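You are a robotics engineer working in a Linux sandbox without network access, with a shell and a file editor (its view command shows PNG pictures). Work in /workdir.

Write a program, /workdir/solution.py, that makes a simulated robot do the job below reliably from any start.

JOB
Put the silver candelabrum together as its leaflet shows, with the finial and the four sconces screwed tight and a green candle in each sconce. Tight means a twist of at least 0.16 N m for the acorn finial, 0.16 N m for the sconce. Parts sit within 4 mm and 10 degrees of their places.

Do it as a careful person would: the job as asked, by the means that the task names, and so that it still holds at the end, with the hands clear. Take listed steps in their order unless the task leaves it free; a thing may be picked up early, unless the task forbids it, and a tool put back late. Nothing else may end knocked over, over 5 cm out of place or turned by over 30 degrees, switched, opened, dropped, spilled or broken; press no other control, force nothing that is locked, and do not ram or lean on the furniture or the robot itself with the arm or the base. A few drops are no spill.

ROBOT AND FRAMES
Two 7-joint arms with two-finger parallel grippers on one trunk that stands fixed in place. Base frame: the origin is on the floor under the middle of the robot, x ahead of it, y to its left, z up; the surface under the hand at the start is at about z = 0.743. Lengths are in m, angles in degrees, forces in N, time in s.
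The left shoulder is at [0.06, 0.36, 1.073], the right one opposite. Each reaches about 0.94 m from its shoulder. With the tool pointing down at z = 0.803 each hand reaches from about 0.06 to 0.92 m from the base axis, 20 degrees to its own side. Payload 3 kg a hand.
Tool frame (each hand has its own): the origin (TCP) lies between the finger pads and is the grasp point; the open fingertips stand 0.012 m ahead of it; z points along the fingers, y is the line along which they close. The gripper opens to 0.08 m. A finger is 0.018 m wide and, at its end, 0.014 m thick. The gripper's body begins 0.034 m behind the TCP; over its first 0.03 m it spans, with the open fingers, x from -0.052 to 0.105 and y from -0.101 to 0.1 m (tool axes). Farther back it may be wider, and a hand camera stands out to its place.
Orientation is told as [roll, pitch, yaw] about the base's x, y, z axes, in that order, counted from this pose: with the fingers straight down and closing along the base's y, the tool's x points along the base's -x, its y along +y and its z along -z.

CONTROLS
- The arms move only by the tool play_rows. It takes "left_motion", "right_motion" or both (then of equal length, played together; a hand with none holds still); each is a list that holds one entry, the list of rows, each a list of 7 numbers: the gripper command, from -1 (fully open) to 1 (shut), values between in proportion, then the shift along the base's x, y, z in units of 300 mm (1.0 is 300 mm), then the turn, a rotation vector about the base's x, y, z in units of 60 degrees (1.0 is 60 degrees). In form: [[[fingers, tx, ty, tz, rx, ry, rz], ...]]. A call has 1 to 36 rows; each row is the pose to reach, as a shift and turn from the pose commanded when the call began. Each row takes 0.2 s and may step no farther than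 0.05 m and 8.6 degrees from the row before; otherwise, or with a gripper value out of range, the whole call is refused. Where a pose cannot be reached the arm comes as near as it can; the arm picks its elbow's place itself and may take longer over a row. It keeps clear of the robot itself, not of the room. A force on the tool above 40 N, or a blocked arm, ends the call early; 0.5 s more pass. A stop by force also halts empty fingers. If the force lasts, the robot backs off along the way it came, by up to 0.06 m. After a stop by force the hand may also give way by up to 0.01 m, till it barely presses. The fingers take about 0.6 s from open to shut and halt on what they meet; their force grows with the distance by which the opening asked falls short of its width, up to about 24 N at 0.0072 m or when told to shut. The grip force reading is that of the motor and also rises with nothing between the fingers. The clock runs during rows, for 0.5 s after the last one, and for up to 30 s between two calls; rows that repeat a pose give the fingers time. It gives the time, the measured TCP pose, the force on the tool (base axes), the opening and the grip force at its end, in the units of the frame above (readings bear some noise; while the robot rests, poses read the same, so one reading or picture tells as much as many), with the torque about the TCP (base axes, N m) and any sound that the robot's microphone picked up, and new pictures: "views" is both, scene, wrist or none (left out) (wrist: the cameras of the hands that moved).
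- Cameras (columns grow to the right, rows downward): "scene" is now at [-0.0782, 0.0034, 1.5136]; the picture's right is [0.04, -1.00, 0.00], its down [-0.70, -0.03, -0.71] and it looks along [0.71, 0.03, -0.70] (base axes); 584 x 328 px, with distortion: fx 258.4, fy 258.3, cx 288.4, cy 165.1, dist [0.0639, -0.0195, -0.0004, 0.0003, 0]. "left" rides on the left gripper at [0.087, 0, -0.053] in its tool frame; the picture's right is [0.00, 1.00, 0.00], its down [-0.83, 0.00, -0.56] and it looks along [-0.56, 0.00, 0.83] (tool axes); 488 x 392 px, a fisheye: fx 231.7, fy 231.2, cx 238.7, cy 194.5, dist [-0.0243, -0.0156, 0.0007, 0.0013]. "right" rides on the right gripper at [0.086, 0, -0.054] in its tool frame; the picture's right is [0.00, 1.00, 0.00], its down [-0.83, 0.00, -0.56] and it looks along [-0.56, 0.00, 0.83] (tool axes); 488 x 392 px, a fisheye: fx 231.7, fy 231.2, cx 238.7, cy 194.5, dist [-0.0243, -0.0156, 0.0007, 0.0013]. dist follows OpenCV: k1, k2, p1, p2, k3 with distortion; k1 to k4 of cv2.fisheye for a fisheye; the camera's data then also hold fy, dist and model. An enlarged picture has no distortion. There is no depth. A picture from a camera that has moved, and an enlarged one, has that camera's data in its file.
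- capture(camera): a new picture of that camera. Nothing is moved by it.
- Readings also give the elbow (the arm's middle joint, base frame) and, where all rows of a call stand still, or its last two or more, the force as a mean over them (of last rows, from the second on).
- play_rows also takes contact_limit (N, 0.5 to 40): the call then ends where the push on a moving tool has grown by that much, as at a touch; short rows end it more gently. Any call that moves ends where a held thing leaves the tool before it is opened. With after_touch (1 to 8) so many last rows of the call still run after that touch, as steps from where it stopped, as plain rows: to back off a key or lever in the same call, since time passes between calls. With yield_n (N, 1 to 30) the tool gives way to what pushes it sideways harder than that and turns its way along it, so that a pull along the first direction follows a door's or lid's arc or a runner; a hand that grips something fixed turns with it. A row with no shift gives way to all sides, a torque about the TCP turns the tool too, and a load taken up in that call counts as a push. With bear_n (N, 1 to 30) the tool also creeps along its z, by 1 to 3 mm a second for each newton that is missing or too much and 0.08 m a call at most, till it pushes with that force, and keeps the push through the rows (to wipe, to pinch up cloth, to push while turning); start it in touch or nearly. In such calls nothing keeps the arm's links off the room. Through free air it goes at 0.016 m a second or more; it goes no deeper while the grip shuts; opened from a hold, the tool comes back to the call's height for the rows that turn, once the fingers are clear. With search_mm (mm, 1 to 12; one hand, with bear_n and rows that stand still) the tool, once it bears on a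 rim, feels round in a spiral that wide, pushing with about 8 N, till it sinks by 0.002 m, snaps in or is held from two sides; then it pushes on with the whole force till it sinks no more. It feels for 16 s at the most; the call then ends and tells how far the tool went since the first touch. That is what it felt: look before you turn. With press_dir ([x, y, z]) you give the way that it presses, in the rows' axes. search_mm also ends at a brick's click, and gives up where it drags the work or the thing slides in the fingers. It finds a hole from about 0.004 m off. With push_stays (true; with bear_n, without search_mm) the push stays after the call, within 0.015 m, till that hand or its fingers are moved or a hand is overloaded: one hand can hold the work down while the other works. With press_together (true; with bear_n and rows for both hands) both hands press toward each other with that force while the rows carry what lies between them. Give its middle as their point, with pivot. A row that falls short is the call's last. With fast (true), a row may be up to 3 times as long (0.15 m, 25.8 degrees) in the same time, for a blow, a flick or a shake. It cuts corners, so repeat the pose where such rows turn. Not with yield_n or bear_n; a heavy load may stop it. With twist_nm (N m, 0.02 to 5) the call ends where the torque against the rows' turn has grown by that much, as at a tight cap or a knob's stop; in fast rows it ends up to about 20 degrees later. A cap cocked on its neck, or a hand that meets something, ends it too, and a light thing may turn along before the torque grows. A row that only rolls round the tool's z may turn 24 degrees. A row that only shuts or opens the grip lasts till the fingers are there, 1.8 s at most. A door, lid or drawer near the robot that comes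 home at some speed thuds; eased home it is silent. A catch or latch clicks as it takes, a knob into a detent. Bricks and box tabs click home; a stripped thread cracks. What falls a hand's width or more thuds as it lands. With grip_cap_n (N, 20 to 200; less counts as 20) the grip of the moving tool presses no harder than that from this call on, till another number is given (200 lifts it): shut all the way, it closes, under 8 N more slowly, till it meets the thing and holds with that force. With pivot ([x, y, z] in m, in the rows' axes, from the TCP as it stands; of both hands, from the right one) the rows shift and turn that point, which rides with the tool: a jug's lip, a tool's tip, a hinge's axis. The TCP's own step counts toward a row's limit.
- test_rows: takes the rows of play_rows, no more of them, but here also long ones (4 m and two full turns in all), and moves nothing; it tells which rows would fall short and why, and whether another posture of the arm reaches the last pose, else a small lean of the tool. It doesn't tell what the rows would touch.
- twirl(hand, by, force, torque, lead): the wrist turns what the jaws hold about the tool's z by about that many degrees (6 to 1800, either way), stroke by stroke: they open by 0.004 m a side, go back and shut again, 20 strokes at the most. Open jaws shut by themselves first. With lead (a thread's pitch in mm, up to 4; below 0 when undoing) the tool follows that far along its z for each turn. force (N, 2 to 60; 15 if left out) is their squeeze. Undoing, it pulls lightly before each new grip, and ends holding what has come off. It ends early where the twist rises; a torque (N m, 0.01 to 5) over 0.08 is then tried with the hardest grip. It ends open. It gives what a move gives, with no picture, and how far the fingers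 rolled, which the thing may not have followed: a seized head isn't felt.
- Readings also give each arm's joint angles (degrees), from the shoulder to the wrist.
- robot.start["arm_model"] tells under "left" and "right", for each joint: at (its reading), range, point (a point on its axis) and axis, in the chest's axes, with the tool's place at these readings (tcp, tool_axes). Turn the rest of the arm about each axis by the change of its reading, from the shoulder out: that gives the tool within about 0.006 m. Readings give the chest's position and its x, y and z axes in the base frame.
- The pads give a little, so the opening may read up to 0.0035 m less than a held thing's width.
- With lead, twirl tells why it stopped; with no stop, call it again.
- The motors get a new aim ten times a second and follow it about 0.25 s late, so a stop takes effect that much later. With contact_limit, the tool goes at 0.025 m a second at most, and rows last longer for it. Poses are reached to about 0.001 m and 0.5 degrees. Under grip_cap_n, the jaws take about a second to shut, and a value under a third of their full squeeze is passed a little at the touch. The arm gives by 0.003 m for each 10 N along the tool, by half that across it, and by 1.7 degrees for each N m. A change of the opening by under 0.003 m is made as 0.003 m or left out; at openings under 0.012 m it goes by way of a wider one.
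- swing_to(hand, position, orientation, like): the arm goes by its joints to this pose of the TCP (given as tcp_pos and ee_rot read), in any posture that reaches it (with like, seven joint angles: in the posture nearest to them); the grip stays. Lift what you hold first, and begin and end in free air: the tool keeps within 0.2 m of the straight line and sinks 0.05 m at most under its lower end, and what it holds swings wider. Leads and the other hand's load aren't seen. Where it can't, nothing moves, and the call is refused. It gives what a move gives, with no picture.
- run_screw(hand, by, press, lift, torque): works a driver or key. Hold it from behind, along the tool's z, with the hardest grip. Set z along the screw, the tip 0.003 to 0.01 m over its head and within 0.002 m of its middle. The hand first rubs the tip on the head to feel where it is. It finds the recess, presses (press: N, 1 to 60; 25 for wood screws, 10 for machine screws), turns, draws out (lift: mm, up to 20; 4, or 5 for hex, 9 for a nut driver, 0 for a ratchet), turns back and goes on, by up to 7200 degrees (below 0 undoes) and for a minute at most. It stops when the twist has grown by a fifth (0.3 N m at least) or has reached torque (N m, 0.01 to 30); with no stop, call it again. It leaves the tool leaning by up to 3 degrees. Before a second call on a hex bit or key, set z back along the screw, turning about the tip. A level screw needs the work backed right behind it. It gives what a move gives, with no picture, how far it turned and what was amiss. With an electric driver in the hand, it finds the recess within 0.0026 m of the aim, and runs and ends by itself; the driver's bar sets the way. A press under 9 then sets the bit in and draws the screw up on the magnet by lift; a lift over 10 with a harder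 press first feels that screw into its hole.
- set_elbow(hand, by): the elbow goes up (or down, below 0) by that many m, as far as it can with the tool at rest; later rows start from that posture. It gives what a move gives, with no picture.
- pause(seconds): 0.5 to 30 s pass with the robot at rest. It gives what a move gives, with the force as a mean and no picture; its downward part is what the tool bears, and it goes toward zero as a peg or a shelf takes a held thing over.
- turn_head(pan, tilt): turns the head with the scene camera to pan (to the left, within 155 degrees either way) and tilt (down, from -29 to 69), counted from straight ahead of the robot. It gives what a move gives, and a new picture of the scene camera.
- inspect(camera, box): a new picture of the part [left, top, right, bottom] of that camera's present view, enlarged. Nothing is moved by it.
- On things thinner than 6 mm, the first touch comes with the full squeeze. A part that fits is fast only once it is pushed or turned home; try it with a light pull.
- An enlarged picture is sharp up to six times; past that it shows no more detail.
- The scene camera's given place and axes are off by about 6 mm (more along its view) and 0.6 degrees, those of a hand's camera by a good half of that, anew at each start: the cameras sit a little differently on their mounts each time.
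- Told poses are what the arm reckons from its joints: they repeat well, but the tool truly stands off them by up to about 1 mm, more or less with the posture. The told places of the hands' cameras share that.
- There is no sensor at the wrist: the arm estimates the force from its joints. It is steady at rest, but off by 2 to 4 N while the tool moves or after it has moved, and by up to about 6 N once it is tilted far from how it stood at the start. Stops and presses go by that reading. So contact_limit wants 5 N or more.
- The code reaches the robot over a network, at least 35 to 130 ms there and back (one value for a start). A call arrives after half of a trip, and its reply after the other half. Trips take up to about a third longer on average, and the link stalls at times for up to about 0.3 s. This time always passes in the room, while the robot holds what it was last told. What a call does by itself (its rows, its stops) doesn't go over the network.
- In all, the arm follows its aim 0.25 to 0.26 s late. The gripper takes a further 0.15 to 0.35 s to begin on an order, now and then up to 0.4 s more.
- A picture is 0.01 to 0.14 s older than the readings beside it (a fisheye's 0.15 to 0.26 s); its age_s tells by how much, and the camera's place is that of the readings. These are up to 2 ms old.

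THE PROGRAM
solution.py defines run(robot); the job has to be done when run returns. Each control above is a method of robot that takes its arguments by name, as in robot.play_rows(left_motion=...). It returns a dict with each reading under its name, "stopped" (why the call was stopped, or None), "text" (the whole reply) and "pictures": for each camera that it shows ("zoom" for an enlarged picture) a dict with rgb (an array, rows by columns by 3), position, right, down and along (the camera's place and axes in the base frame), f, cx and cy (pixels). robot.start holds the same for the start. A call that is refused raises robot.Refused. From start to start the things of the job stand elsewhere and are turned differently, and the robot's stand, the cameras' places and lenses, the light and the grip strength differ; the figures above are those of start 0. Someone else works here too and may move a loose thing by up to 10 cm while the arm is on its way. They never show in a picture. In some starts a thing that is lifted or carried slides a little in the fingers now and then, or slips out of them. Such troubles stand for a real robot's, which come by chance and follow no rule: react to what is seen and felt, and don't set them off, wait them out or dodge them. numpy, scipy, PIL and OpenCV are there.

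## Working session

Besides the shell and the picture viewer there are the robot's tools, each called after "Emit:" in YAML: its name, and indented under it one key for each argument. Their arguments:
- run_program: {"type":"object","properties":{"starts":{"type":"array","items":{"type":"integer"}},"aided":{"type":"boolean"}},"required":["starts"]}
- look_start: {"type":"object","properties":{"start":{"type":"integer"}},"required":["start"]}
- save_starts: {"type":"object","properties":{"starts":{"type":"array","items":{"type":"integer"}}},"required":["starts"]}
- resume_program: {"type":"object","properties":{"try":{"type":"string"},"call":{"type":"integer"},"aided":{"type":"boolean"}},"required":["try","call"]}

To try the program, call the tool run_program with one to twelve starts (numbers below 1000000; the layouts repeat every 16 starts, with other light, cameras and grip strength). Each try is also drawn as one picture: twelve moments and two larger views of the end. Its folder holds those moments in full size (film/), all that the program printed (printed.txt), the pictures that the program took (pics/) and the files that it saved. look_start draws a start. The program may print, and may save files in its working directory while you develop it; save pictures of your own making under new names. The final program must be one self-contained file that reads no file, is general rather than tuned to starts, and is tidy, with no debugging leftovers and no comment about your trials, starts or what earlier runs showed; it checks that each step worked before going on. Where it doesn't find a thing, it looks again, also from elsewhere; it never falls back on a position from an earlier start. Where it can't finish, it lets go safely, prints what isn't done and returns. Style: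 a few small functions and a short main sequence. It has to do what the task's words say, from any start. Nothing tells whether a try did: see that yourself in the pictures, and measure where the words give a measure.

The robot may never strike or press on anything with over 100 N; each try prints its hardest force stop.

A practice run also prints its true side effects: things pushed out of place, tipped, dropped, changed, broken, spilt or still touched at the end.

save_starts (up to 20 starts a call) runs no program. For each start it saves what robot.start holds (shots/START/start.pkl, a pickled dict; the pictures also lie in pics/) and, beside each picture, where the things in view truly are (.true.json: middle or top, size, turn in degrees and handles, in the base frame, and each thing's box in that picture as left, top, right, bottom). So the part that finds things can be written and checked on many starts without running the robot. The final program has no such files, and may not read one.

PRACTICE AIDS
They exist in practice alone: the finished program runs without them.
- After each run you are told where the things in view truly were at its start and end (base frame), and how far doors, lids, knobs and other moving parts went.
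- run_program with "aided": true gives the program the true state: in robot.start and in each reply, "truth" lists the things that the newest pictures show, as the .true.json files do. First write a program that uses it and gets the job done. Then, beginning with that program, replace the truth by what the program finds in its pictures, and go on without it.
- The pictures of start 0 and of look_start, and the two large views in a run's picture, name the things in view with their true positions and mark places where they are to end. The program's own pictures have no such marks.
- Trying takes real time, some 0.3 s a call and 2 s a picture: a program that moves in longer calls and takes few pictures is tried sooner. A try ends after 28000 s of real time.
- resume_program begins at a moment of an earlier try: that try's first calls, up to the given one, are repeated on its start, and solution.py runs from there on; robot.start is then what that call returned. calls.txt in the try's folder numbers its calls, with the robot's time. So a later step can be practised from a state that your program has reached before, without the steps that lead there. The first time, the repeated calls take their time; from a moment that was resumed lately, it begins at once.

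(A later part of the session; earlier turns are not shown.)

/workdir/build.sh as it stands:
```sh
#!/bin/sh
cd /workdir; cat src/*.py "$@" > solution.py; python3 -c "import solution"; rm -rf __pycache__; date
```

Emit:
run_program:
  starts: [52004,52011,314,420,373,405]
  aided: true

```text
start 52004: the program ran to its end; ended at 2039 s after 1066 calls; force stops 0; side effects: none; picture: runs/053_start52004/film.png
truly, at the start (base frame, m): candelabrum foot middle [0.517, 0.513, 0.818], turned -62.0 degrees; baluster stem middle [0.355, 0.568, 0.783], turned -74.0 degrees; four-armed branch middle [0.437, 0.735, 0.77], turned -72.0 degrees; drip pan middle [0.414, 0.432, 0.753], turned -64.0 degrees; green candle middle [0.588, 0.224, 0.803], turned -58.0 degrees; drip pan middle [0.586, 0.417, 0.753], turned -46.0 degrees; green candle middle [0.639, 0.256, 0.803], turned -58.0 degrees; drip pan middle [0.646, 0.463, 0.753], turned -51.0 degrees; green candle middle [0.69, 0.287, 0.803], turned -58.0 degrees; drip pan middle [0.631, 0.602, 0.753], turned -78.0 degrees; green candle middle [0.741, 0.319, 0.803], turned -58.0 degrees; acorn finial middle [0.305, 0.635, 0.767], turned -32.0 degrees; sconce middle [0.548, 0.292, 0.767], turned -35.0 degrees; sconce middle [0.6, 0.35, 0.767], turned -64.0 degrees; sconce middle [0.705, 0.422, 0.767], turned -33.0 degrees; sconce middle [0.753, 0.458, 0.767], turned -32.0 degrees
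truly, at the end (base frame, m): candelabrum foot middle [0.506, 0.539, 0.818], turned -83.0 degrees; baluster stem middle [0.505, 0.539, 0.813], turned -98.0 degrees; four-armed branch middle [0.506, 0.539, 0.87], turned -173.0 degrees; drip pan middle [0.455, 0.473, 0.889], turned -73.0 degrees; green candle middle [0.559, 0.606, 0.952], turned -24.0 degrees; drip pan middle [0.558, 0.606, 0.889], turned -54.0 degrees; green candle middle [0.573, 0.487, 0.952], turned -6.0 degrees; drip pan middle [0.572, 0.487, 0.889], turned -29.0 degrees; green candle middle [0.439, 0.592, 0.952], turned -21.0 degrees; drip pan middle [0.44, 0.592, 0.889], turned -127.0 degrees; green candle middle [0.454, 0.473, 0.952], turned -43.0 degrees; acorn finial middle [0.506, 0.539, 0.897], turned 46.0 degrees; sconce middle [0.439, 0.592, 0.905], turned 119.0 degrees; sconce middle [0.454, 0.473, 0.905], turned 6.0 degrees; sconce middle [0.573, 0.487, 0.905], turned 18.0 degrees; sconce middle [0.558, 0.606, 0.905], turned -49.0 degrees
Setback: the stem has slipped
Setback: the pan has slipped
Setback: the sconce is not in its seat
Setback: the sconce has slipped
Setback: the candle does not go on
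The candelabrum is complete.

start 52011: the program ran to its end; ended at 1360 s after 722 calls; force stops 1, the hardest at 70 N; side effects: none; picture: runs/053_start52011/film.png
truly, at the start (base frame, m): candelabrum foot middle [0.776, -0.011, 0.815], turned -101.0 degrees; baluster stem middle [0.589, 0.034, 0.779], turned -73.0 degrees; four-armed branch middle [0.837, 0.168, 0.766], turned -99.0 degrees; drip pan middle [0.635, -0.05, 0.749], turned -96.0 degrees; green candle middle [0.64, -0.275, 0.799], turned -95.0 degrees; drip pan middle [0.688, -0.132, 0.749], turned -84.0 degrees; green candle middle [0.7, -0.281, 0.799], turned -95.0 degrees; drip pan middle [0.775, -0.132, 0.749], turned -130.0 degrees; green candle middle [0.76, -0.287, 0.799], turned -95.0 degrees; drip pan middle [0.895, -0.104, 0.749], turned -73.0 degrees; green candle middle [0.819, -0.292, 0.799], turned -95.0 degrees; acorn finial middle [0.716, 0.107, 0.763], turned -102.0 degrees; sconce middle [0.547, -0.175, 0.763], turned -93.0 degrees; sconce middle [0.676, -0.194, 0.763], turned -71.0 degrees; sconce middle [0.762, -0.211, 0.763], turned -117.0 degrees; sconce middle [0.858, -0.213, 0.763], turned -113.0 degrees
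truly, at the end (base frame, m): candelabrum foot middle [0.594, -0.558, 0.815], turned -148.0 degrees; baluster stem middle [0.593, -0.558, 0.809], turned -141.0 degrees; four-armed branch middle [0.594, -0.558, 0.866], turned 122.0 degrees; drip pan middle [0.676, -0.579, 0.885], turned -118.0 degrees; green candle middle [0.613, -0.476, 0.948], turned -116.0 degrees; drip pan middle [0.574, -0.64, 0.885], turned 165.0 degrees; green candle middle [0.511, -0.539, 0.948], turned -123.0 degrees; drip pan middle [0.512, -0.538, 0.885], turned 120.0 degrees; green candle middle [0.574, -0.641, 0.948], turned -131.0 degrees; drip pan middle [0.613, -0.476, 0.885], turned -119.0 degrees; green candle middle [0.677, -0.578, 0.948], turned -78.0 degrees; acorn finial middle [0.594, -0.558, 0.893], turned 176.0 degrees; sconce middle [0.676, -0.578, 0.901], turned -179.0 degrees; sconce middle [0.574, -0.641, 0.901], turned -48.0 degrees; sconce middle [0.511, -0.539, 0.901], turned -69.0 degrees; sconce middle [0.613, -0.476, 0.901], turned -163.0 degrees
Setback: the fingers missed the pan
The candelabrum is complete.

start 314: the program ran to its end; ended at 1392 s after 728 calls; force stops 0; side effects: none; picture: runs/053_start314/film.png
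truly, at the start (base frame, m): candelabrum foot middle [0.727, 0.016, 0.809], turned -78.0 degrees; baluster stem middle [0.642, 0.19, 0.773], turned -80.0 degrees; four-armed branch middle [0.846, 0.209, 0.76], turned -88.0 degrees; drip pan middle [0.556, -0.076, 0.743], turned -84.0 degrees; green candle middle [0.554, -0.288, 0.793], turned -74.0 degrees; drip pan middle [0.68, -0.099, 0.743], turned -98.0 degrees; green candle middle [0.611, -0.271, 0.793], turned -74.0 degrees; drip pan middle [0.775, -0.105, 0.743], turned -95.0 degrees; green candle middle [0.669, -0.254, 0.793], turned -74.0 degrees; drip pan middle [0.861, -0.052, 0.743], turned -97.0 degrees; green candle middle [0.726, -0.237, 0.793], turned -74.0 degrees; acorn finial middle [0.579, 0.237, 0.757], turned -90.0 degrees; sconce middle [0.552, -0.147, 0.757], turned -66.0 degrees; sconce middle [0.63, -0.16, 0.757], turned -97.0 degrees; sconce middle [0.715, -0.168, 0.757], turned -95.0 degrees; sconce middle [0.795, -0.169, 0.757], turned -119.0 degrees
truly, at the end (base frame, m): candelabrum foot middle [0.598, -0.57, 0.809], turned -121.0 degrees; baluster stem middle [0.599, -0.57, 0.803], turned -154.0 degrees; four-armed branch middle [0.598, -0.57, 0.86], turned -121.0 degrees; drip pan middle [0.681, -0.551, 0.879], turned 177.0 degrees; green candle middle [0.578, -0.488, 0.942], turned -96.0 degrees; drip pan middle [0.619, -0.652, 0.879], turned 148.0 degrees; green candle middle [0.516, -0.59, 0.942], turned -104.0 degrees; drip pan middle [0.517, -0.59, 0.879], turned 151.0 degrees; green candle middle [0.619, -0.653, 0.942], turned -104.0 degrees; drip pan middle [0.579, -0.489, 0.879], turned -142.0 degrees; green candle middle [0.68, -0.55, 0.942], turned -97.0 degrees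; acorn finial middle [0.598, -0.57, 0.887], turned 175.0 degrees; sconce middle [0.619, -0.653, 0.895], turned 144.0 degrees; sconce middle [0.516, -0.59, 0.895], turned -94.0 degrees; sconce middle [0.578, -0.488, 0.895], turned -38.0 degrees; sconce middle [0.681, -0.55, 0.895], turned -153.0 degrees
Setback: the sconce is not seen where it is expected
The candelabrum is complete.

start 420: the program ran to its end; ended at 1464 s after 756 calls; force stops 0; side effects: none; picture: runs/053_start420/film.png
truly, at the start (base frame, m): candelabrum foot middle [0.729, -0.003, 0.814], turned -107.0 degrees; baluster stem middle [0.653, 0.151, 0.778], turned -119.0 degrees; four-armed branch middle [0.829, 0.211, 0.765], turned -117.0 degrees; drip pan middle [0.598, 0.013, 0.748], turned -109.0 degrees; green candle middle [0.574, -0.258, 0.798], turned -103.0 degrees; drip pan middle [0.709, -0.119, 0.748], turned -91.0 degrees; green candle middle [0.633, -0.271, 0.798], turned -103.0 degrees; drip pan middle [0.784, -0.129, 0.748], turned -96.0 degrees; green candle middle [0.691, -0.284, 0.798], turned -103.0 degrees; drip pan middle [0.872, -0.02, 0.748], turned -123.0 degrees; green candle middle [0.75, -0.298, 0.798], turned -103.0 degrees; acorn finial middle [0.665, 0.234, 0.762], turned -77.0 degrees; sconce middle [0.594, -0.181, 0.762], turned -80.0 degrees; sconce middle [0.672, -0.176, 0.762], turned -109.0 degrees; sconce middle [0.797, -0.2, 0.762], turned -78.0 degrees; sconce middle [0.856, -0.209, 0.762], turned -77.0 degrees
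truly, at the end (base frame, m): candelabrum foot middle [0.616, -0.549, 0.814], turned -143.0 degrees; baluster stem middle [0.615, -0.549, 0.808], turned 180.0 degrees; four-armed branch middle [0.616, -0.549, 0.865], turned 127.0 degrees; drip pan middle [0.698, -0.561, 0.884], turned -170.0 degrees; green candle middle [0.628, -0.465, 0.947], turned -127.0 degrees; drip pan middle [0.603, -0.632, 0.884], turned -144.0 degrees; green candle middle [0.531, -0.536, 0.947], turned -126.0 degrees; drip pan middle [0.532, -0.536, 0.884], turned 166.0 degrees; green candle middle [0.603, -0.633, 0.947], turned -142.0 degrees; drip pan middle [0.627, -0.465, 0.884], turned -162.0 degrees; green candle middle [0.7, -0.562, 0.947], turned -156.0 degrees; acorn finial middle [0.616, -0.549, 0.892], turned -110.0 degrees; sconce middle [0.603, -0.633, 0.9], turned -58.0 degrees; sconce middle [0.532, -0.536, 0.9], turned -69.0 degrees; sconce middle [0.7, -0.561, 0.9], turned -126.0 degrees; sconce middle [0.628, -0.465, 0.9], turned -119.0 degrees
Setback: the finial has slipped
Setback: the finial is not seen where it is expected
The candelabrum is complete.

start 373: the program ran to its end; ended at 1283 s after 659 calls; force stops 0; side effects: none; picture: runs/053_start373/film.png
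truly, at the start (base frame, m): candelabrum foot middle [0.478, 0.627, 0.803], turned -48.0 degrees; baluster stem middle [0.297, 0.584, 0.767], turned -39.0 degrees; four-armed branch middle [0.345, 0.767, 0.754], turned -35.0 degrees; drip pan middle [0.512, 0.392, 0.737], turned -55.0 degrees; green candle middle [0.583, 0.327, 0.787], turned -38.0 degrees; drip pan middle [0.408, 0.505, 0.737], turned -9.0 degrees; green candle middle [0.62, 0.374, 0.787], turned -38.0 degrees; drip pan middle [0.521, 0.501, 0.737], turned -43.0 degrees; green candle middle [0.657, 0.421, 0.787], turned -38.0 degrees; drip pan middle [0.61, 0.567, 0.737], turned -76.0 degrees; green candle middle [0.694, 0.469, 0.787], turned -38.0 degrees; acorn finial middle [0.3, 0.658, 0.751], turned -40.0 degrees; sconce middle [0.411, 0.399, 0.751], turned -9.0 degrees; sconce middle [0.575, 0.438, 0.751], turned -49.0 degrees; sconce middle [0.647, 0.505, 0.751], turned -39.0 degrees; sconce middle [0.719, 0.556, 0.751], turned -42.0 degrees
truly, at the end (base frame, m): candelabrum foot middle [0.504, 0.676, 0.803], turned -69.0 degrees; baluster stem middle [0.503, 0.675, 0.797], turned -40.0 degrees; four-armed branch middle [0.504, 0.676, 0.854], turned -70.0 degrees; drip pan middle [0.468, 0.599, 0.873], turned -43.0 degrees; green candle middle [0.427, 0.712, 0.936], turned 5.0 degrees; drip pan middle [0.539, 0.752, 0.873], turned -18.0 degrees; green candle middle [0.468, 0.599, 0.936], turned -32.0 degrees; drip pan middle [0.58, 0.639, 0.873], turned -9.0 degrees; green candle middle [0.581, 0.64, 0.936], turned -33.0 degrees; drip pan middle [0.428, 0.712, 0.873], turned -79.0 degrees; green candle middle [0.54, 0.753, 0.936], turned -18.0 degrees; acorn finial middle [0.504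, 0.676, 0.881], turned -80.0 degrees; sconce middle [0.54, 0.753, 0.889], turned 6.0 degrees; sconce middle [0.468, 0.599, 0.889], turned -6.0 degrees; sconce middle [0.427, 0.712, 0.889], turned 62.0 degrees; sconce middle [0.581, 0.64, 0.889], turned -52.0 degrees
The candelabrum is complete.

start 405: the program ran to its end; ended at 1511 s after 802 calls; force stops 0; side effects: none; picture: runs/053_start405/film.png
truly, at the start (base frame, m): candelabrum foot middle [0.781, 0.106, 0.811], turned -93.0 degrees; baluster stem middle [0.623, 0.203, 0.776], turned -84.0 degrees; four-armed branch middle [0.786, 0.299, 0.763], turned -80.0 degrees; drip pan middle [0.639, -0.085, 0.746], turned -100.0 degrees; green candle middle [0.643, -0.182, 0.796], turned -83.0 degrees; drip pan middle [0.646, 0.068, 0.746], turned -54.0 degrees; green candle middle [0.703, -0.174, 0.796], turned -83.0 degrees; drip pan middle [0.722, -0.014, 0.746], turned -88.0 degrees; green candle middle [0.762, -0.166, 0.796], turned -83.0 degrees; drip pan middle [0.832, -0.031, 0.746], turned -121.0 degrees; green candle middle [0.822, -0.159, 0.796], turned -83.0 degrees; acorn finial middle [0.677, 0.253, 0.76], turned -85.0 degrees; sconce middle [0.573, -0.009, 0.76], turned -54.0 degrees; sconce middle [0.717, -0.096, 0.76], turned -94.0 degrees; sconce middle [0.814, -0.1, 0.76], turned -84.0 degrees; sconce middle [0.902, -0.115, 0.76], turned -87.0 degrees
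truly, at the end (base frame, m): candelabrum foot middle [0.657, -0.437, 0.811], turned -138.0 degrees; baluster stem middle [0.657, -0.437, 0.806], turned -123.0 degrees; four-armed branch middle [0.658, -0.437, 0.863], turned 132.0 degrees; drip pan middle [0.573, -0.432, 0.882], turned -80.0 degrees; green candle middle [0.662, -0.352, 0.945], turned -94.0 degrees; drip pan middle [0.742, -0.441, 0.882], turned -80.0 degrees; green candle middle [0.573, -0.433, 0.945], turned -110.0 degrees; drip pan middle [0.654, -0.521, 0.882], turned -52.0 degrees; green candle middle [0.653, -0.521, 0.945], turned -117.0 degrees; drip pan middle [0.662, -0.353, 0.882], turned -176.0 degrees; green candle middle [0.742, -0.441, 0.945], turned -79.0 degrees; acorn finial middle [0.657, -0.437, 0.89], turned -100.0 degrees; sconce middle [0.742, -0.441, 0.898], turned -113.0 degrees; sconce middle [0.653, -0.522, 0.898], turned -59.0 degrees; sconce middle [0.573, -0.432, 0.898], turned -176.0 degrees; sconce middle [0.662, -0.352, 0.898], turned -89.0 degrees
Setback: the fingers missed the finial
The candelabrum is complete.
```

```bash
cd /workdir && ./build.sh && python3 dev/past.py '053*'; for r in runs/053_*; do echo -n "${r#runs/053_start}: "; grep -h TIGHT $r/trace.txt | awk '{printf "%s%s", substr($4,1,1),$5; for(i=NF-3;i<=NF;i++){split($i,a,"/"); printf " %d",a[1]*100}; printf " | "}'; echo; done; python3 dev/sum2.py runs/053_*; grep -h HEARD runs/053*/trace.txt
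```

```text
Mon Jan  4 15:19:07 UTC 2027
053_start314  fi 11  sc 10  sc 11  sc 6  sc 8
053_start373  fi 15  sc 9  sc 7  sc 13  sc 16
053_start405  fi 14  sc 11  sc 14  sc 6  sc 7
053_start420  fi 13  sc 9  sc 8  sc 11  sc 11
053_start52004  fi 15  sc 9  sc 8  sc 6  ?  sc 14
053_start52011  fi 17  sc 4  sc 8  sc 7  sc 14
314: f24 4 -4 27 21 | s14 12 20 34 38 | s11 14 24 31 39 | s15 5 25 42 50 | s11 6 18 25 36 | 
373: f21 -4 20 26 48 | s11 20 20 32 49 | s11 -6 18 23 36 | s12 8 17 40 52 | s13 9 48 24 56 | 
405: f27 4 -6 26 28 | s12 23 22 32 44 | s11 11 28 45 48 | s11 8 24 24 37 | s12 23 30 24 35 | 
420: f19 19 27 28 21 | s12 25 25 34 35 | s12 6 27 36 30 | s11 15 27 32 49 | s11 7 21 41 38 | 
52004: f29 3 -3 22 22 | s11 7 21 27 38 | s13 6 19 32 39 | s16 7 6 27 31 | s9 9 3 19 31 | s12 16 27 44 49 | 
52011: f17 12 27 32 46 | s11 8 21 25 38 | s12 9 36 32 47 | s12 4 18 23 47 | s12 16 43 54 63 | 

== 053_start314 sconce-unseen;
== 053_start373
== 053_start405 missed-finial;
== 053_start420
 [166] finial SLIP REAL: finial-unseen;
== 053_start52004
 [56] stem SLIP REAL: <st 0.3 0.62 z17 t84 l#19> <fi 0.3 0.67 z12 t90 m#19>
 [165] pan SLIP REAL: <fi 0.3 0.67 z12 t90 l#32> sconce-notseated;
 [797] sconce SLIP REAL: <sc 0.58 0.31 z14 t89 l#81> candle-noton;
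== 053_start52011 missed-pan;
[166 338s]   HEARD thud
[56 115s]   HEARD thud
```

```bash
cd /workdir && grep -n -B10 -A8 "passed its limit" runs/053_start52011/trace.txt | cut -c1-260 | head -80
```

```text
47-[280 540s]   #32 pan 0.73 d [ 0.2  0.1 -0.8] 0.0 err [-0.1  0.2 -0.3] tilt 0
48-[280 540s] SEATED pan True 0.73
49-[284 549s]   #33 pan 0.84 d [-0.2 -1.7  0. ] 0.0 err [ 0.4 -1.3  0.5] tilt 0
50-[284 549s] PICK right pan [ 0.775 -0.133  0.758] y65 t0
51-[293 568s]   #34 stud 0.80 d [-0.5 -0.4  0. ] 0.0 
52-[297 577s] INSERT pan [-0.4 -0.5  0.1] [0.4, 0.2, 1.4] w 47.0
53-[302 582s]   #35 pan 0.61 d [ 0.  -1.  -0.7] 0.0 err [-0.5  0.2 -0.2] tilt 0
54-[302 582s] SEATED pan True 0.61
55-[307 594s]   #36 pan 0.82 d [-0.3 -1.   0. ] 0.0 err [-0.3  0.   0.5] tilt 0
56-[307 594s] PICK right pan [ 0.895 -0.104  0.761] y-175 t35
57:[312 604s]   STOP play_rows stopped in row 3 (right hand): the force on the tool passed its limit at 70 N (the readings are from after the stop); the commanded pose is now the measured one [-0.2, -0.8, 2.1] [-1.0, 2.5, 3.0]
58-[313 605s] MISHAP the fingers missed the pan
59-[327 626s] SURVEY 0.7445 [0.744] 16 pa[ 0.862 -0.035] sc[ 0.761 -0.211] sc[ 0.675 -0.194] sc[ 0.546 -0.175] sc[ 0.857 -0.212] ca[ 0.818 -0.292] ca[ 0.758 -0.286] ca[ 0.64  -0.275] ca[ 0.7   -0.281]
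60-[329 641s]   #41 pan 0.11 d [-1.7  0.3 -0.6] 0.0 err [96.6 71.1 -0.1] tilt 0
61-[331 644s]   #42 pan 0.11 d [-2.8 -1.2  1.5] 0.0 err [95.5 69.6  2. ] tilt 0
62-[331 644s] SEATED pan False 0.11 0.11
63-[335 654s]   #43 pan 0.83 d [-0.3 -0.7  0. ] 0.0 err [0.3 0.4 0.5] tilt 0
64-[335 654s] PICK right pan [ 0.861 -0.036  0.761] y-180 t35
65-[341 665s] SPOT [ 0.715 -0.01   0.744]
```

```bash
cd /workdir && cat runs/053_start52004/printed.txt | cut -c1-200 | head -60; echo ------; cat runs/053_start52011/printed.txt | cut -c1-200 | head -60; wc -l src/*.py solution.py; md5sum solution.py
```

```text
Setback: the stem has slipped
Setback: the pan has slipped
Setback: the sconce is not in its seat
Setback: the sconce has slipped
Setback: the candle does not go on
The candelabrum is complete.
------
Setback: the fingers missed the pan
The candelabrum is complete.
   300 src/a_vision.py
   195 src/b_hand.py
   221 src/c_table.py
   399 src/d_job.py
  1115 solution.py
  2230 total
93f9f1a3361504f6657cc3ce885e3b73  solution.py
```

```bash
cd /workdir && cat src/b_hand.py src/d_job.py
```

```text
# ---------------------------------------------------------------- the hands

DOWN = np.diag([-1.0, 1, -1, 1])
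SQUEEZE = 8.5  # how much less than a part's width gives the full grip
NEAREST, FARTHEST = 0.25, 0.716  # m, from the shoulder to the wrist


def block(xs, ys, zs):
    """Points that fill a box."""
    sides = [np.linspace(low, high, int((high - low) / 14) + 2) for low, high in (xs, ys, zs)]
    return np.stack(np.meshgrid(*sides), -1).reshape(-1, 3)


FINGER = np.vstack([block((-9, 9), (0, 15), (-6, 12)), block((-10, 10), (4, 27), (-30, -14))])
PALM = np.vstack([block((-26, 26), (-103, 103), (-60, -35)), block((-52, -26), (-15, 15), (-85, -43)),
                  block((72, 105), (-15, 15), (-54, -41))])


def tool_pose(place, yaw, tilt=0):
    """Fingers down and turned by yaw; tilt leans the hand so that its camera rises."""
    return pose(place, np.multiply.outer(yaw, UP)) @ pose(turn=np.multiply.outer(tilt, [0, 1, 0])) @ DOWN


class Hand:
    """An arm with its gripper and camera; hold is the pose of its load in the tool frame."""

    def __init__(self, robot, side):
        self.robot, self.side = robot, side
        self.sign = 1 if side == 'left' else -1
        self.shoulder = np.add(robot.start['chest position'], [0.06, 0.36 * self.sign, 0])
        self.rest = tool_pose(self.shoulder + [0.33, 0.14 * self.sign, 0.03], 0)
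        self.lens = self.read(robot.start)['pictures'][side]
        self.mount = inv(self.tool) @ Picture(self.lens).told
        self.fix, self.calibrated = np.eye(4), False
        self.opening, self.load, self.hold, self.gripped = 80.0, None, None, 0

    def read(self, reply):
        """Takes this hand's readings from a reply."""
        self.tcp = np.array(reply[self.side + '_tcp_pos'])
        turn = Rotation.from_euler('xyz', reply[self.side + '_ee_rot'], degrees=True)
        self.tool = pose(self.tcp, turn.as_rotvec(degrees=True)) @ DOWN
        self.width = reply[self.side + '_grip_width'] / MM
        self.push, self.torque = reply[self.side + '_ft_force'][2], reply[self.side + '_moment'][2]
        self.joints = reply[self.side + '_joint angles']
        self.stopped = reply.get('stopped') or ''
        return reply

    def wrists(self, tools):
        """Where the wrist joint stands for these tool poses."""
        way = carry(inv(tools), self.shoulder[None]) * [1, 1, 0]
        return carry(tools, 0.088 * way / norm(way, axis=2, keepdims=True) - 0.207 * UP)[:, 0]

    def shape(self, tools, opening):
        """Level discs, as middles and radii (mm), that bound the hand and its load from below in each tool pose."""
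        finger = FINGER + [0, max(opening, self.gripped) / 2, 0]
        points = carry(tools, np.vstack([PALM, finger, finger * [1, -1, 1]]) * MM)
        wrists = self.wrists(tools)
        inward = self.sign * np.cross(wrists - tools[:, :3, 3], tools[:, :3, 2])
        forearms = wrists + 0.12 * (self.shoulder + 0.1 * UP - wrists)
        joints = np.stack([wrists, wrists + 0.85 * inward, forearms, tools[:, :3, 3] - 0.14 * tools[:, :3, 2]], 1)
        sizes = np.r_[np.zeros(points.shape[1]), 60, 55, 55, 48]
        points = np.hstack([points, joints - sizes[-4:, None] * MM * UP])
        if self.load:
            bottoms, radii = cylinders(self.load.kind, tools @ self.hold, 0)
            points, sizes = np.hstack([points, bottoms]), np.r_[sizes, radii]
        return points, sizes

    def roll(self, tools):
        """How far these tool poses are turned from the middle of the last joint's range."""
        return wrap(yaw_of(tools) - bearing(tools[..., :3, 3] - self.shoulder) + 45 * self.sign)

    def strain(self, tools):
        """How hard these tool poses are for the arm; infinite where they are out of reach."""
        way = self.wrists(tools) - self.shoulder
        reach = norm(way, axis=1)
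        ahead, lean, up = (pose(turn=-np.outer(bearing(way), UP)) @ tools)[:, :3, 2].T
        forearm = np.arcsin(-way[:, 2] / reach) + np.arccos(np.minimum((reach ** 2 + 0.0476) / (0.7856 * reach), 1))
        bend = np.degrees(np.arctan2(-up, ahead) - forearm) - 12
        roll = abs(self.roll(tools)) + 40 * abs(lean)
        strain = np.maximum([3 * abs(lean), (roll - 135) / 30, -bend / 15, 60 * (reach - 0.7)], 0).sum(0)
        possible = (reach > NEAREST) & (reach < FARTHEST) & (roll < 152) & (bend > -27) & (abs(lean) < 0.45)
        return np.where(possible, strain, np.inf)

    def path(self, start, end, step=40):
        """Poses along a straight line, as far as it is in reach, turning the way round that the wrist allows."""
        ends = np.array([start, end])
        yaws = self.roll(ends) + bearing(ends[:, :3, 3] - self.shoulder) - 45 * self.sign
        ends = np.column_stack([ends[:, :3, 3], yaws, turn_of(pose(turn=-np.outer(yaws, UP)) @ ends @ DOWN)])
        change = ends[1] - ends[0]
        way = np.linspace(*ends, int(max(norm(change[:3]) / (step * MM), norm(change[3:]) / 8)) + 2)
        tools = pose(way[:, :3], np.outer(way[:, 3], UP)) @ pose(turn=way[:, 4:]) @ DOWN
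        arms = self.wrists(tools) - self.shoulder
        spans = np.sqrt(np.clip(norm(arms, axis=1), NEAREST, FARTHEST) ** 2 - arms[:, 2] ** 2)
        return pose(arms * np.outer(spans / norm(arms[:, :2], axis=1) - 1, [1, 1, 0])) @ tools

    def play(self, tools, **options):
        """Goes through some poses and watches the load; tells why it was stopped, if it was."""
        shifts, turns = (tools[:, :3, 3] - self.tcp) / 0.3, turn_of(tools @ inv(self.tool)) / 60
        rows = [[1 - self.opening / 40, *shift, *turn] for shift, turn in zip(shifts.tolist(), turns.tolist())]
        self.read(self.robot.play_rows(**{self.side + '_motion': [rows]}, **options))
        if self.load and (abs(self.width - self.gripped) > 2.5 or 'left the tool' in self.stopped):
            raise Mishap(f'the {self.load.kind} has slipped')
        return self.stopped

    def move(self, target, step=40, **options):
        """Goes to a pose by steps of so many mm, and tells whether it got there."""
        most = 34 if options else 20
        for _ in range(6):
            way = self.path(self.tool, target, step)[1:]
            last = len(way) <= most
            stopped = self.play(np.vstack([way, way[-1:], way[-1:]]) if last else way[:most], **options)
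            if stopped or last and not 2.5 < apart(self.tool, way[-1]) < 6:
                break
        return apart(self.tool, target) < 3 and norm(turn_of(inv(target) @ self.tool)) < 2

    def above(self, target):
        """How many mm higher than a pose the tool is."""
        return (self.tcp[2] - target[2, 3]) / MM

    def lower(self, target, step=5):
        """Lines up over a pose and sinks to it slowly, stopping at a touch."""
        self.move(raised(target, self.above(target)))
        return self.move(target, step, contact_limit=9)

    def bear(self, force, **options):
        """Presses down on the spot."""
        self.play(np.array([self.tool] * 8), bear_n=force, press_dir=[0, 0, -1], **options)

    def settle(self, target):
        """Sinks to a pose, or until the load bears on something."""
        bias = self.push
        if not self.lower(target, 2):
            self.bear(max(bias + 4, 2))

    def twist(self, angle, **options):
        """Turns the tool clockwise about the vertical, and tells how far it got."""
        before = self.roll(self.tool)
        angles = np.linspace(0, angle, int(abs(angle) / 18) + 2)[1:]
        self.play(pose(self.tcp, -np.outer(angles, UP)) @ pose(-self.tcp) @ self.tool, fast=True, **options)
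        return before - self.roll(self.tool)

    def unwind(self):
        """Raises the elbow when it has drifted to one side; a twisted or locked arm is reset, high above the table."""
        if abs(self.joints[2]) > 30 and abs(self.joints[1]) > 12 and not self.load:
            self.read(self.robot.set_elbow(hand=self.side, by=0.2))
        (swing, _, twist, bend, _, _, roll), here = self.joints, self.tool
        if abs(swing) > 160 or bend < 25 or abs(twist) > 90 and not self.load:
            self.move(raised(here, -self.above(self.rest)))
            orientation = Rotation.from_matrix((self.tool @ DOWN)[:3, :3]).as_euler('xyz', degrees=True)
            with suppress(self.robot.Refused):
                self.read(self.robot.swing_to(
                    hand=self.side, position=self.tcp.tolist(), orientation=orientation.tolist(),
                    like=[float(bearing(self.tcp - self.shoulder)), 10, 0, 110, 0, 70, roll]))
            self.move(here)

    def close(self, part, squeeze=SQUEEZE):
        """Grips a part, asking for so many mm less than its width; fingers that lose it then do not snap shut."""
        self.opening, self.gripped = max(part.size.width - squeeze, 0), part.size.width
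        self.play(self.tool[None])
        if part.awkward:
            self.gripped = np.clip(self.width, self.gripped - 2, self.gripped + 22)
        require(abs(self.width - self.gripped) < 2.5, f'the fingers missed the {part.kind}')

    def open(self):
        self.opening, self.gripped, self.load = self.gripped + PLAY, 0, None
        self.play(self.tool[None])

    def look(self, point, radius):
        """An enlarged picture of what lies within so many mm of a point."""
        seen = carry(inv(self.tool @ self.mount @ self.fix), point[None])[0]
        angle = np.arctan2(norm(seen[:2]), seen[2])
        angle *= np.polyval([*self.lens['dist'][::-1], 1], angle ** 2)
        middle = [self.lens['cx'], self.lens['cy']] + self.lens['f'] * angle * seen[:2] / norm(seen[:2])
        half = np.clip(self.lens['f'] * np.arctan2(radius * MM, norm(seen)), 36, 132)
        middle = np.clip(middle, half, np.array(self.lens['rgb'].shape[1::-1]) - half)
        reply = self.robot.inspect(camera=self.side, box=np.r_[middle - half, middle + half].tolist())
        return Picture(reply['pictures']['zoom'], self.fix)

    def view(self, name, frame, margin):
        """A picture of a whole outline."""
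        points = EDGES[name]
        radius = (norm(points[:, :3] - points[:, :3].mean(0), axis=1) + points[:, 3]).max() / MM
        return self.look(middle_of(name, frame), radius + margin)

    def aimed(self, tools, point, slant=0):
        """Tool poses shifted sideways, so that the camera looks down on a point at a slant."""
        way = point - (tools @ self.mount @ self.fix)[..., :3, 3]
        back = np.cross(tools[..., :3, 1], UP) * np.tan(np.radians(slant)) * way[..., 2:]
        return pose((way + back) * [1, 1, 0]) @ tools

    def stretch(self, frames):
        """How far (mm) places are from the middle of the arm's reach."""
        return abs(norm((frames[..., :3, 3] - self.shoulder)[..., :2], axis=-1) / MM - 535)


# ---------------------------------------------------------------- the job

STROKE = 135  # how far the wrist turns either way
# The hand's places (x and y in m, yaw, tilt) for a survey, and (yaw, tilt, slant of the view, height) for calibrating.
STATIONS = [(0.62, -0.55, -5, 0), (0.64, -0.26, 0, -2), (0.64, -0.02, 5, -3), (0.6, 0.18, 16, -7)]
SIGHTINGS = [(-80, 0, 0, 270), (-65, 0, 40, 170), (-15, 0, 0, 170), (0, 35, 35, 170),
             (85, 0, 0, 270), (105, 0, 40, 170), (160, 0, 0, 170), (175, 25, 25, 170)]


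def is_tight(twists):
    """Whether the last steps met the twist asked for: three of them amply, or many where the fingers slide round."""
    met = np.array(twists) >= TIGHT
    return met[-3:].all() and max(twists[-3:]) >= 2 * TIGHT or met[-2:].all() and met[-20:].sum() >= 6


class Job:
    """The steps of the job. Each checks its result and raises a Mishap if that is amiss."""

    def __init__(self, robot):
        self.robot = robot
        self.table = Table(*near_edge(robot.start))
        sides = ('left', 'right') if yaw_of(self.table.axes) > 20 else ('right', 'left')
        self.hands = self.main, self.helper = [Hand(robot, side) for side in sides]
        self.foot = self.last = None
        self.tries = self.turned = 0

    def travel(self, hand, target):
        """Takes a hand up, across at a safe height, and down to a pose; tells whether it got there."""
        turn = norm(turn_of(target @ inv(hand.tool)))
        if norm((target - hand.tool)[:2, 3]) < 8 * MM and turn < 8 and hand.above(target) >= 0:
            return hand.lower(target)
        lowest, margin, step = (50, 28, 25) if hand.load else (170, 18, 40)
        for level in self.table.level + np.arange(lowest, 420, 15) * MM:
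            ends = [raised(end, max(level - end[2, 3], 0) / MM) for end in (hand.tool, target)]
            if self.table.clearance(hand, hand.path(*ends, 20)) > margin:
                break
        for end in ends:
            if not np.allclose(end, hand.tool, atol=MM):
                hand.move(end, step)
                require(not hand.stopped, f'the {hand.side} hand was stopped on its way')
            if not hand.load:
                hand.unwind()
        return hand.above(target) < 2 or hand.lower(target)

    def give_way(self, hand):
        """Takes the other hand out of this one's way."""
        other = self.helper if hand is self.main else self.main
        if apart(other.tool, other.rest) > 10:
            self.travel(other, other.rest)

    def sight(self, hand, views, name, guess, across, up=0, turn=0, propped=False):
        """Looks for an outline near a guess, from one tool pose after another; gives its pose, or None."""
        seen, best = None, 0.37
        for view in views:
            while self.table.clearance(hand, view[None]) < 10:
                view = raised(view, 10)
            self.travel(hand, view)
            frame, score = fit([hand.view(name, guess, across + 8)], name, guess, across, up, turn, propped)
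            if score > 0.45:
                return frame
            if score > best:
                seen, best = frame, score
        return seen

    def calibrate(self, pan):
        """Finds how the main camera sits on its mount by looking at a pan from all round; gives the table's level."""
        hand, middle, pictures, points = self.main, middle_of('pan', pan), [], []
        depth, heading = middle[2] - pan[2, 3], bearing(middle - hand.shoulder)
        for yaw, tilt, slant, above in SIGHTINGS:
            tool = tool_pose([0, 0, self.table.level + above * MM], heading - hand.sign * yaw, tilt)
            self.travel(hand, hand.aimed(tool, middle, slant - tilt))
            pictures.append(hand.view('pan', pan, 25))
            pan, score = fit(pictures[-1:], 'pan', pan, 22, 22)
            require(score > 0.4, 'the pan is not seen where it is expected')
            points.append(middle_of('pan', pan))
        fix, middle, misfit = solve_mount(pictures, np.array(points))
        require(misfit < 1.2, 'the views of the pan disagree')
        hand.fix, hand.calibrated = fix, True
        return middle[2] - depth

    def overview(self):
        """Pictures of the whole table, each time from somewhat different places."""
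< truncated lines 280-322 >
... part.fitted:
                part.frame = change @ part.frame

    def approach(self, part, hands, final):
        """Brings the best of some hands over a part, moving others out of its way; gives the hand and its grip."""
        for _ in range(8):
            (cost, tool, blockers), hand = min(((self.table.grip(hand, part, final), hand) for hand in hands),
                                               key=lambda way: way[0][0] + 0.4 * (way[1] is self.helper))
            if cost >= (GRAZE if self.tries < 4 else np.inf):
                self.table.phantoms += [part] * lies(part.frame)
                raise Mishap(f'there is no way to grip the {part.kind}')
            if blockers:
                part.waiting = True
                self.set_aside(self.pick(blockers[0], self.hands, False), shun=hand.wrists(tool[None])[0])
                part.waiting = False
                continue
            before, part.frame = part.frame, self.locate(hand, part, raised(tool, HOVER))
            if apart(before, part.frame) < 5 and norm(turn_of(inv(before) @ part.frame)) < 12:
                return hand, part.frame @ inv(before) @ tool
        raise Mishap(f'the {part.kind} does not stay in its place')

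    def locate(self, hand, part, hover):
        """Measures a loose part's pose from close by; the helper only confirms that the part is still there."""
        lying, name = lies(part.frame), outline(part.kind, part.frame)
        middle = middle_of(name, part.frame)
        if lying:
            hover = raised(tool_pose(hover[:3, 3], yaw_of(hover)), 40)
        views = [hover, hand.aimed(hover, middle)][::-1 if lying else 1]
        self.give_way(hand)
        hand.opening = part.gape
        seen = self.sight(hand, views, name, part.frame, 12, 0 if hand.calibrated else 10,
                          45 if lying else 15 * (name == 'branch'), self.table.propped)
        if seen is None:
            self.table.phantoms.append(part)
            raise Mishap(f'the {part.kind} is not seen where it is expected')
        return seen if hand.calibrated else pose(middle - middle_of(name, seen)) @ seen

    def pick(self, part, hands, final):
        """Lifts a part with the best of some hands, and gives that hand."""
        hand, tool = self.approach(part, hands, final)
        require(self.travel(hand, raised(tool, 6)), f'the hand met something over the {part.kind}')
        hand.lower(tool, 2)
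        hand.close(part)
        hand.load, hand.hold = part, inv(hand.tool) @ part.frame
        hand.hold[1, 3] = -hand.hold[1, 2] * part.size.grip * MM  # The fingers centre what they grip.
        hand.move(raised(hand.tool, 25), 10)
        return hand

    def merit(self, part, frames, for_work):
        """How open these places for a part are, and how well the main hand reaches them."""
        edge, crowd = self.table.room(part, frames)
        room, stretch = np.minimum(1.3 * edge, crowd), self.main.stretch(frames)
        if for_work:
            merit = 2.5 * np.minimum(edge, 60) + 0.7 * np.minimum(crowd, 210) - 1.5 * np.maximum(stretch - 45, 0)
        else:
            merit = np.minimum(room, 60) - 1.5 * np.maximum(stretch - 210, 0)
        return np.where(room > 8, merit, -np.inf)

    def find_spot(self, hand, attitude, shun, for_work):
        """Where to set the load down: in the open, away from a point, and if possible handy for the main hand."""
        part, frames = hand.load, self.table.spots(attitude)
        places, tools = frames[:, :3, 3], frames @ inv(hand.hold)
        merit = self.merit(part, frames, for_work) - 30 * hand.strain(tools)
        merit -= 0.05 * apart(frames, hand.tool) + 0.3 * abs(hand.roll(tools) - hand.roll(hand.tool))
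        if shun is not None:
            merit -= 200 * (norm((places - shun)[:, :2], axis=1) < 0.22)
        elif lies(attitude):
            merit -= 30 * np.minimum(self.main.strain(tool_pose(places, yaw_of(frames) + 180, RIGHTING_TILT)), 9)
        possible = []
        for i in np.argsort(-merit)[:300]:
            if merit[i] > -np.inf and self.table.choose(hand, tools[i:i + 1], part)[0] < GOOD:
                if self.table.grip(self.main, part, True, frames[i])[0] < GOOD - 2:
                    return frames[i]
                possible.append(frames[i])
        require(possible, f'there is no room to set the {part.kind} down')
        return possible[0]

    def set_down(self, hand, frame):
        """Puts the load on the table in a given pose, lets go and rises."""
        part = hand.load
        arrived = self.travel(hand, raised(frame, 24) @ inv(hand.hold))
        require(arrived or hand.stopped, f'the {hand.side} hand falls short')
        hand.settle(frame @ inv(hand.hold))
        hand.open()
        part.frame, part.awkward = frame, False
        hand.move(raised(hand.tool, HOVER), 20)

    def set_aside(self, hand, shun=None, for_work=False):
        """Puts the load down in a free place, standing or lying as it is held."""
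        attitude = attitude_of(hand.load.kind, hand.tool @ hand.hold)
        self.set_down(hand, self.find_spot(hand, attitude, shun, for_work))

    def stand_up(self, hand):
        """Sets a lying load on the rim of its base, so steeply that it tips upright when it is let go."""
        rim, _, lean = LYING[hand.load.kind]
        hand.hold = hand.hold @ pose([rim * MM, 0, 0], [0, -lean, 0]) @ pose([-rim * MM, 0, 0])
        self.set_down(hand, self.find_spot(hand, pose(), None, False))

    def fetch(self, kind):
        """Takes the handiest loose part of a kind in the main hand, after bringing it near and upright if need be."""
        def effort(part):
            return 20 * lies(part.frame) + min(self.table.grip(hand, part, False)[0] for hand in self.hands)

        require(self.table.loose(kind), f'no {kind} is found')
        part = min(self.table.loose(kind), key=effort)
        if lies(part.frame):
            self.approach(part, self.hands, False)  # Which way round it lies shows only from close by.
        for _ in range(5):
            if part.awkward or self.table.grip(self.main, part, True)[0] > GOOD:
                self.set_aside(self.pick(part, self.hands, False))
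            elif lies(part.frame):
                self.stand_up(self.pick(part, [self.main], True))
            else:
                return self.pick(part, [self.main], True)
        raise Mishap(f'the {kind} cannot be brought within reach')

    def place_foot(self):
        """Carries the foot to where the main hand has room to work on it."""
        hand = self.fetch('foot')
        foot = hand.load
        self.set_aside(hand, for_work=True)
        views = [hand.tool, raised(hand.aimed(hand.tool, foot.frame[:3, 3]), 60)]
        seen = self.sight(hand, views, 'foot', foot.frame, 12)
        require(seen is not None, 'the foot does not stand where it was put')
        self.foot, foot.frame, foot.fitted = foot, seen, True

    def make_room(self):
        """Moves loose parts away from where the branch's arms will be over them."""
        for part in self.table.parts:
            if not part.fitted and part.kind != 'branch' and apart(part.frame, self.foot.frame) < 160:
                self.set_aside(self.pick(part, self.hands, False))

    def find_seat(self, hand, stud):
        """Measures from straight above where the load belongs."""
        kind = hand.load.size
        mark = self.foot.frame @ pose(np.array([*stud, kind.mark_level]) * MM)
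        seats = pose((kind.level - kind.mark_level) * MM * UP, np.outer(turns(hand.load.kind), UP))
        top = max(cylinders(part.kind, part.frame)[0][:, 2].max() for part in self.table.parts if part.fitted)
        tools = mark @ seats @ inv(hand.hold)
        views = hand.aimed(raised(tools, (top - self.table.level) / MM - kind.level + 30), mark[:3, 3])
        costs = hand.strain(tools) + hand.strain(views) + abs(hand.roll(tools) - 45 * hand.sign) / 200
        costs += self.table.whim * self.table.dice.random(len(costs))
        require(costs.min() < np.inf, 'the foot is out of reach')
        alike = abs(hand.roll(views) - hand.roll(views[costs.argmin()])) < 40
        views = views[[costs.argmin(), (costs + 10 * alike).argmin()]]
        seen = self.sight(hand, views, kind.mark, mark, 26 if any(stud) else 15, turn=45 * (kind.mark == 'rod'))
        if seen is not None and hand.load.kind == 'branch':
            seen = self.sight(hand, [hand.tool], 'square', seen, 2, turn=45)
        require(seen is not None, f'the {kind.mark} is not seen where it is expected')
        if any(stud):  # Tightening may have turned the whole about the part that was fitted last.
            seen = seen @ pose(turn=np.diff(bearing(np.subtract([mark, seen], self.last.frame)[:, :3, 3])) * UP)
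        self.follow(seen @ inv(mark) @ self.foot.frame)
        return min(seen @ seats, key=lambda seat: norm(turn_of(inv(seat) @ hand.tool @ hand.hold)))

    def insert(self, hand, seat):
        """Lowers the load on to its seat; it is on when it gets well past the height at which it could catch."""
        part, tool = hand.load, seat @ inv(hand.hold)
        goal, slack = raised(tool, 42 * (part.kind == 'stem')), np.clip(part.size.depth - 2.5, 3, 12)
        hand.lower(raised(tool, part.size.depth + 20))
        hand.settle(goal)
        if hand.above(goal) > slack:
            hand.bear(6, search_mm=4)
            drift = pose((hand.tcp - goal[:3, 3]) * [1, 1, 0])
            seat, tool = drift @ seat, drift @ tool
            self.follow(drift @ self.foot.frame)
        require(hand.above(goal) < slack, f'the {part.kind} does not go on')
        if part.kind == 'stem':
            # The hand leans over for the rest of the way, so that the rod passes its palm.
            hand.move(raised(tool, 42))
            hand.settle(tool @ pose(turn=[0, 35, 0]))
        part.frame = seat
        return part

    def seated(self, kind, seat):
        """Looks with the empty hand whether a part of this kind is in a seat; gives its pose or None."""
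        hand, across = self.main, 9 if kind in ('stem', 'sconce') else 4
        yaws = bearing(seat[:3, 3] - hand.shoulder) + np.array([0, 70])
        views = raised(tool_pose(seat[:3, 3], yaws), KINDS[kind].grip + HOVER)
        if kind == 'finial':  # It hardly stands out from the silver behind it, but it hides the hub.
            return seat if self.sight(hand, views[:1], 'hub', raised(self.foot.frame, 100), 12) is None else None
        if kind == 'stem':
            views = hand.aimed(views, seat[:3, 3])
        return self.sight(hand, views, kind, seat, across, 2, 8 * (kind == 'branch'))

    def mount(self, kind, stud):
        """Sets a part on its seat, unless the last try has left one there, and screws it tight if it has a thread."""
        hand = self.main
        seat = self.foot.frame @ pose(np.array([*stud, KINDS[kind].level - self.turned / 360]) * MM)
        seen = self.seated(kind, seat) if self.tries else None
        if seen is None:
            if kind == 'branch':
                self.make_room()
            self.fetch(kind)
            part, self.turned = self.insert(hand, self.find_seat(hand, stud)), 0
        else:
            part = self.table.add(Part(kind, pose((seen - seat)[:3, 3] * [1, 1, 0]) @ seat))
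        if kind in THREAD_TURNS:
            self.tighten(hand, part)
        elif hand.load:
            hand.open()
        hand.move(raised(hand.tool, HOVER), 20)
        part.frame[2, 3] = self.table.level + (part.size.level - self.turned / 360) * MM
        seen = self.seated(kind, part.frame)
        require(seen is not None, f'the {kind} is not in its seat')
        part.fitted, self.last, self.turned = True, part, 0
        self.follow(pose((seen - part.frame)[:3, 3] * [1, 1, 0]) @ self.foot.frame)

    def tighten(self, hand, part):
        """Runs a part down its thread in long strokes, then on in small steps until it is tight.

        The twist is how much the reading falls when the fingers open, which is free of the arm's bias."""
        if not hand.load:
            hand.opening = part.gape
            tool = raised(tool_pose(part.frame[:3, 3], yaw_of(hand.tool)), part.size.grip + 1)
            require(self.travel(hand, tool), f'the hand met something over the {part.kind}')
        hand.load, thread, twists = None, 360 * THREAD_TURNS[part.kind] - 20, [0]
        while not is_tight(twists):
            require(len(twists) < 80, f'the {part.kind} does not tighten')
            hand.close(part, part.size.width)
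            turned = hand.twist(np.clip(thread - self.turned, 5, hand.roll(hand.tool) + STROKE))
            self.turned = min(self.turned + turned, thread)
            strained, counts = hand.torque, self.turned == thread and not hand.stopped
            hand.open()
            twists.append(strained - hand.torque if counts else 0)
            if hand.roll(hand.tool) < 10 - STROKE:
                hand.twist(hand.roll(hand.tool) - STROKE)

    def empty_hands(self):
        """Sets down what the hands still hold, straight below if there is room, and opens them."""
        for hand in self.hands:
            hand.read(self.robot.pause(seconds=0.5))
            if hand.load and hand.width > hand.opening + 2:
                hand.gripped, held = hand.width, hand.tool @ hand.hold
                below = pose([[*held[:2, 3], self.table.level]], yaw_of(held) * UP)
                free = self.table.choose(hand, below @ inv(hand.hold), hand.load)[0] < DETOUR
                if free and not lies(held) and self.table.room(hand.load, below).min() > 2:
                    self.set_down(hand, below[0])
                else:
                    self.set_aside(hand)
            elif hand.gripped:
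                hand.open()

    def attempt(self, step, *details):
        """Tries a step until it works, looking the table over before each new try."""
        for self.tries in range(12):
            self.table.vary(self.tries)
            try:
                if self.tries or not self.main.calibrated:
                    self.empty_hands()
                    self.survey()
                step(*details)
                return True
            except (Mishap, self.robot.Refused, ValueError, cv2.error) as mishap:
                print('Setback:', mishap)
        return False

    def withdraw(self):
        """Lets go and takes both hands clear."""
        self.empty_hands()
        for hand in self.hands:
            self.give_way(hand)


def run(robot):
    """Does the leaflet's steps in their order, and tells what is left undone."""
    job = Job(robot)
    steps = [(kind, (0, 0)) for kind in ('stem', 'branch', 'finial')]
    steps += [(kind, stud) for kind in ('pan', 'sconce', 'candle') for stud in STUDS]
    if job.attempt(job.place_foot):
        while steps and job.attempt(job.mount, *steps[0]):
            steps.pop(0)
    job.attempt(job.withdraw)
    print('Not fitted: ' + ', '.join(kind for kind, _ in steps) if steps else 'The candelabrum is complete.')
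```

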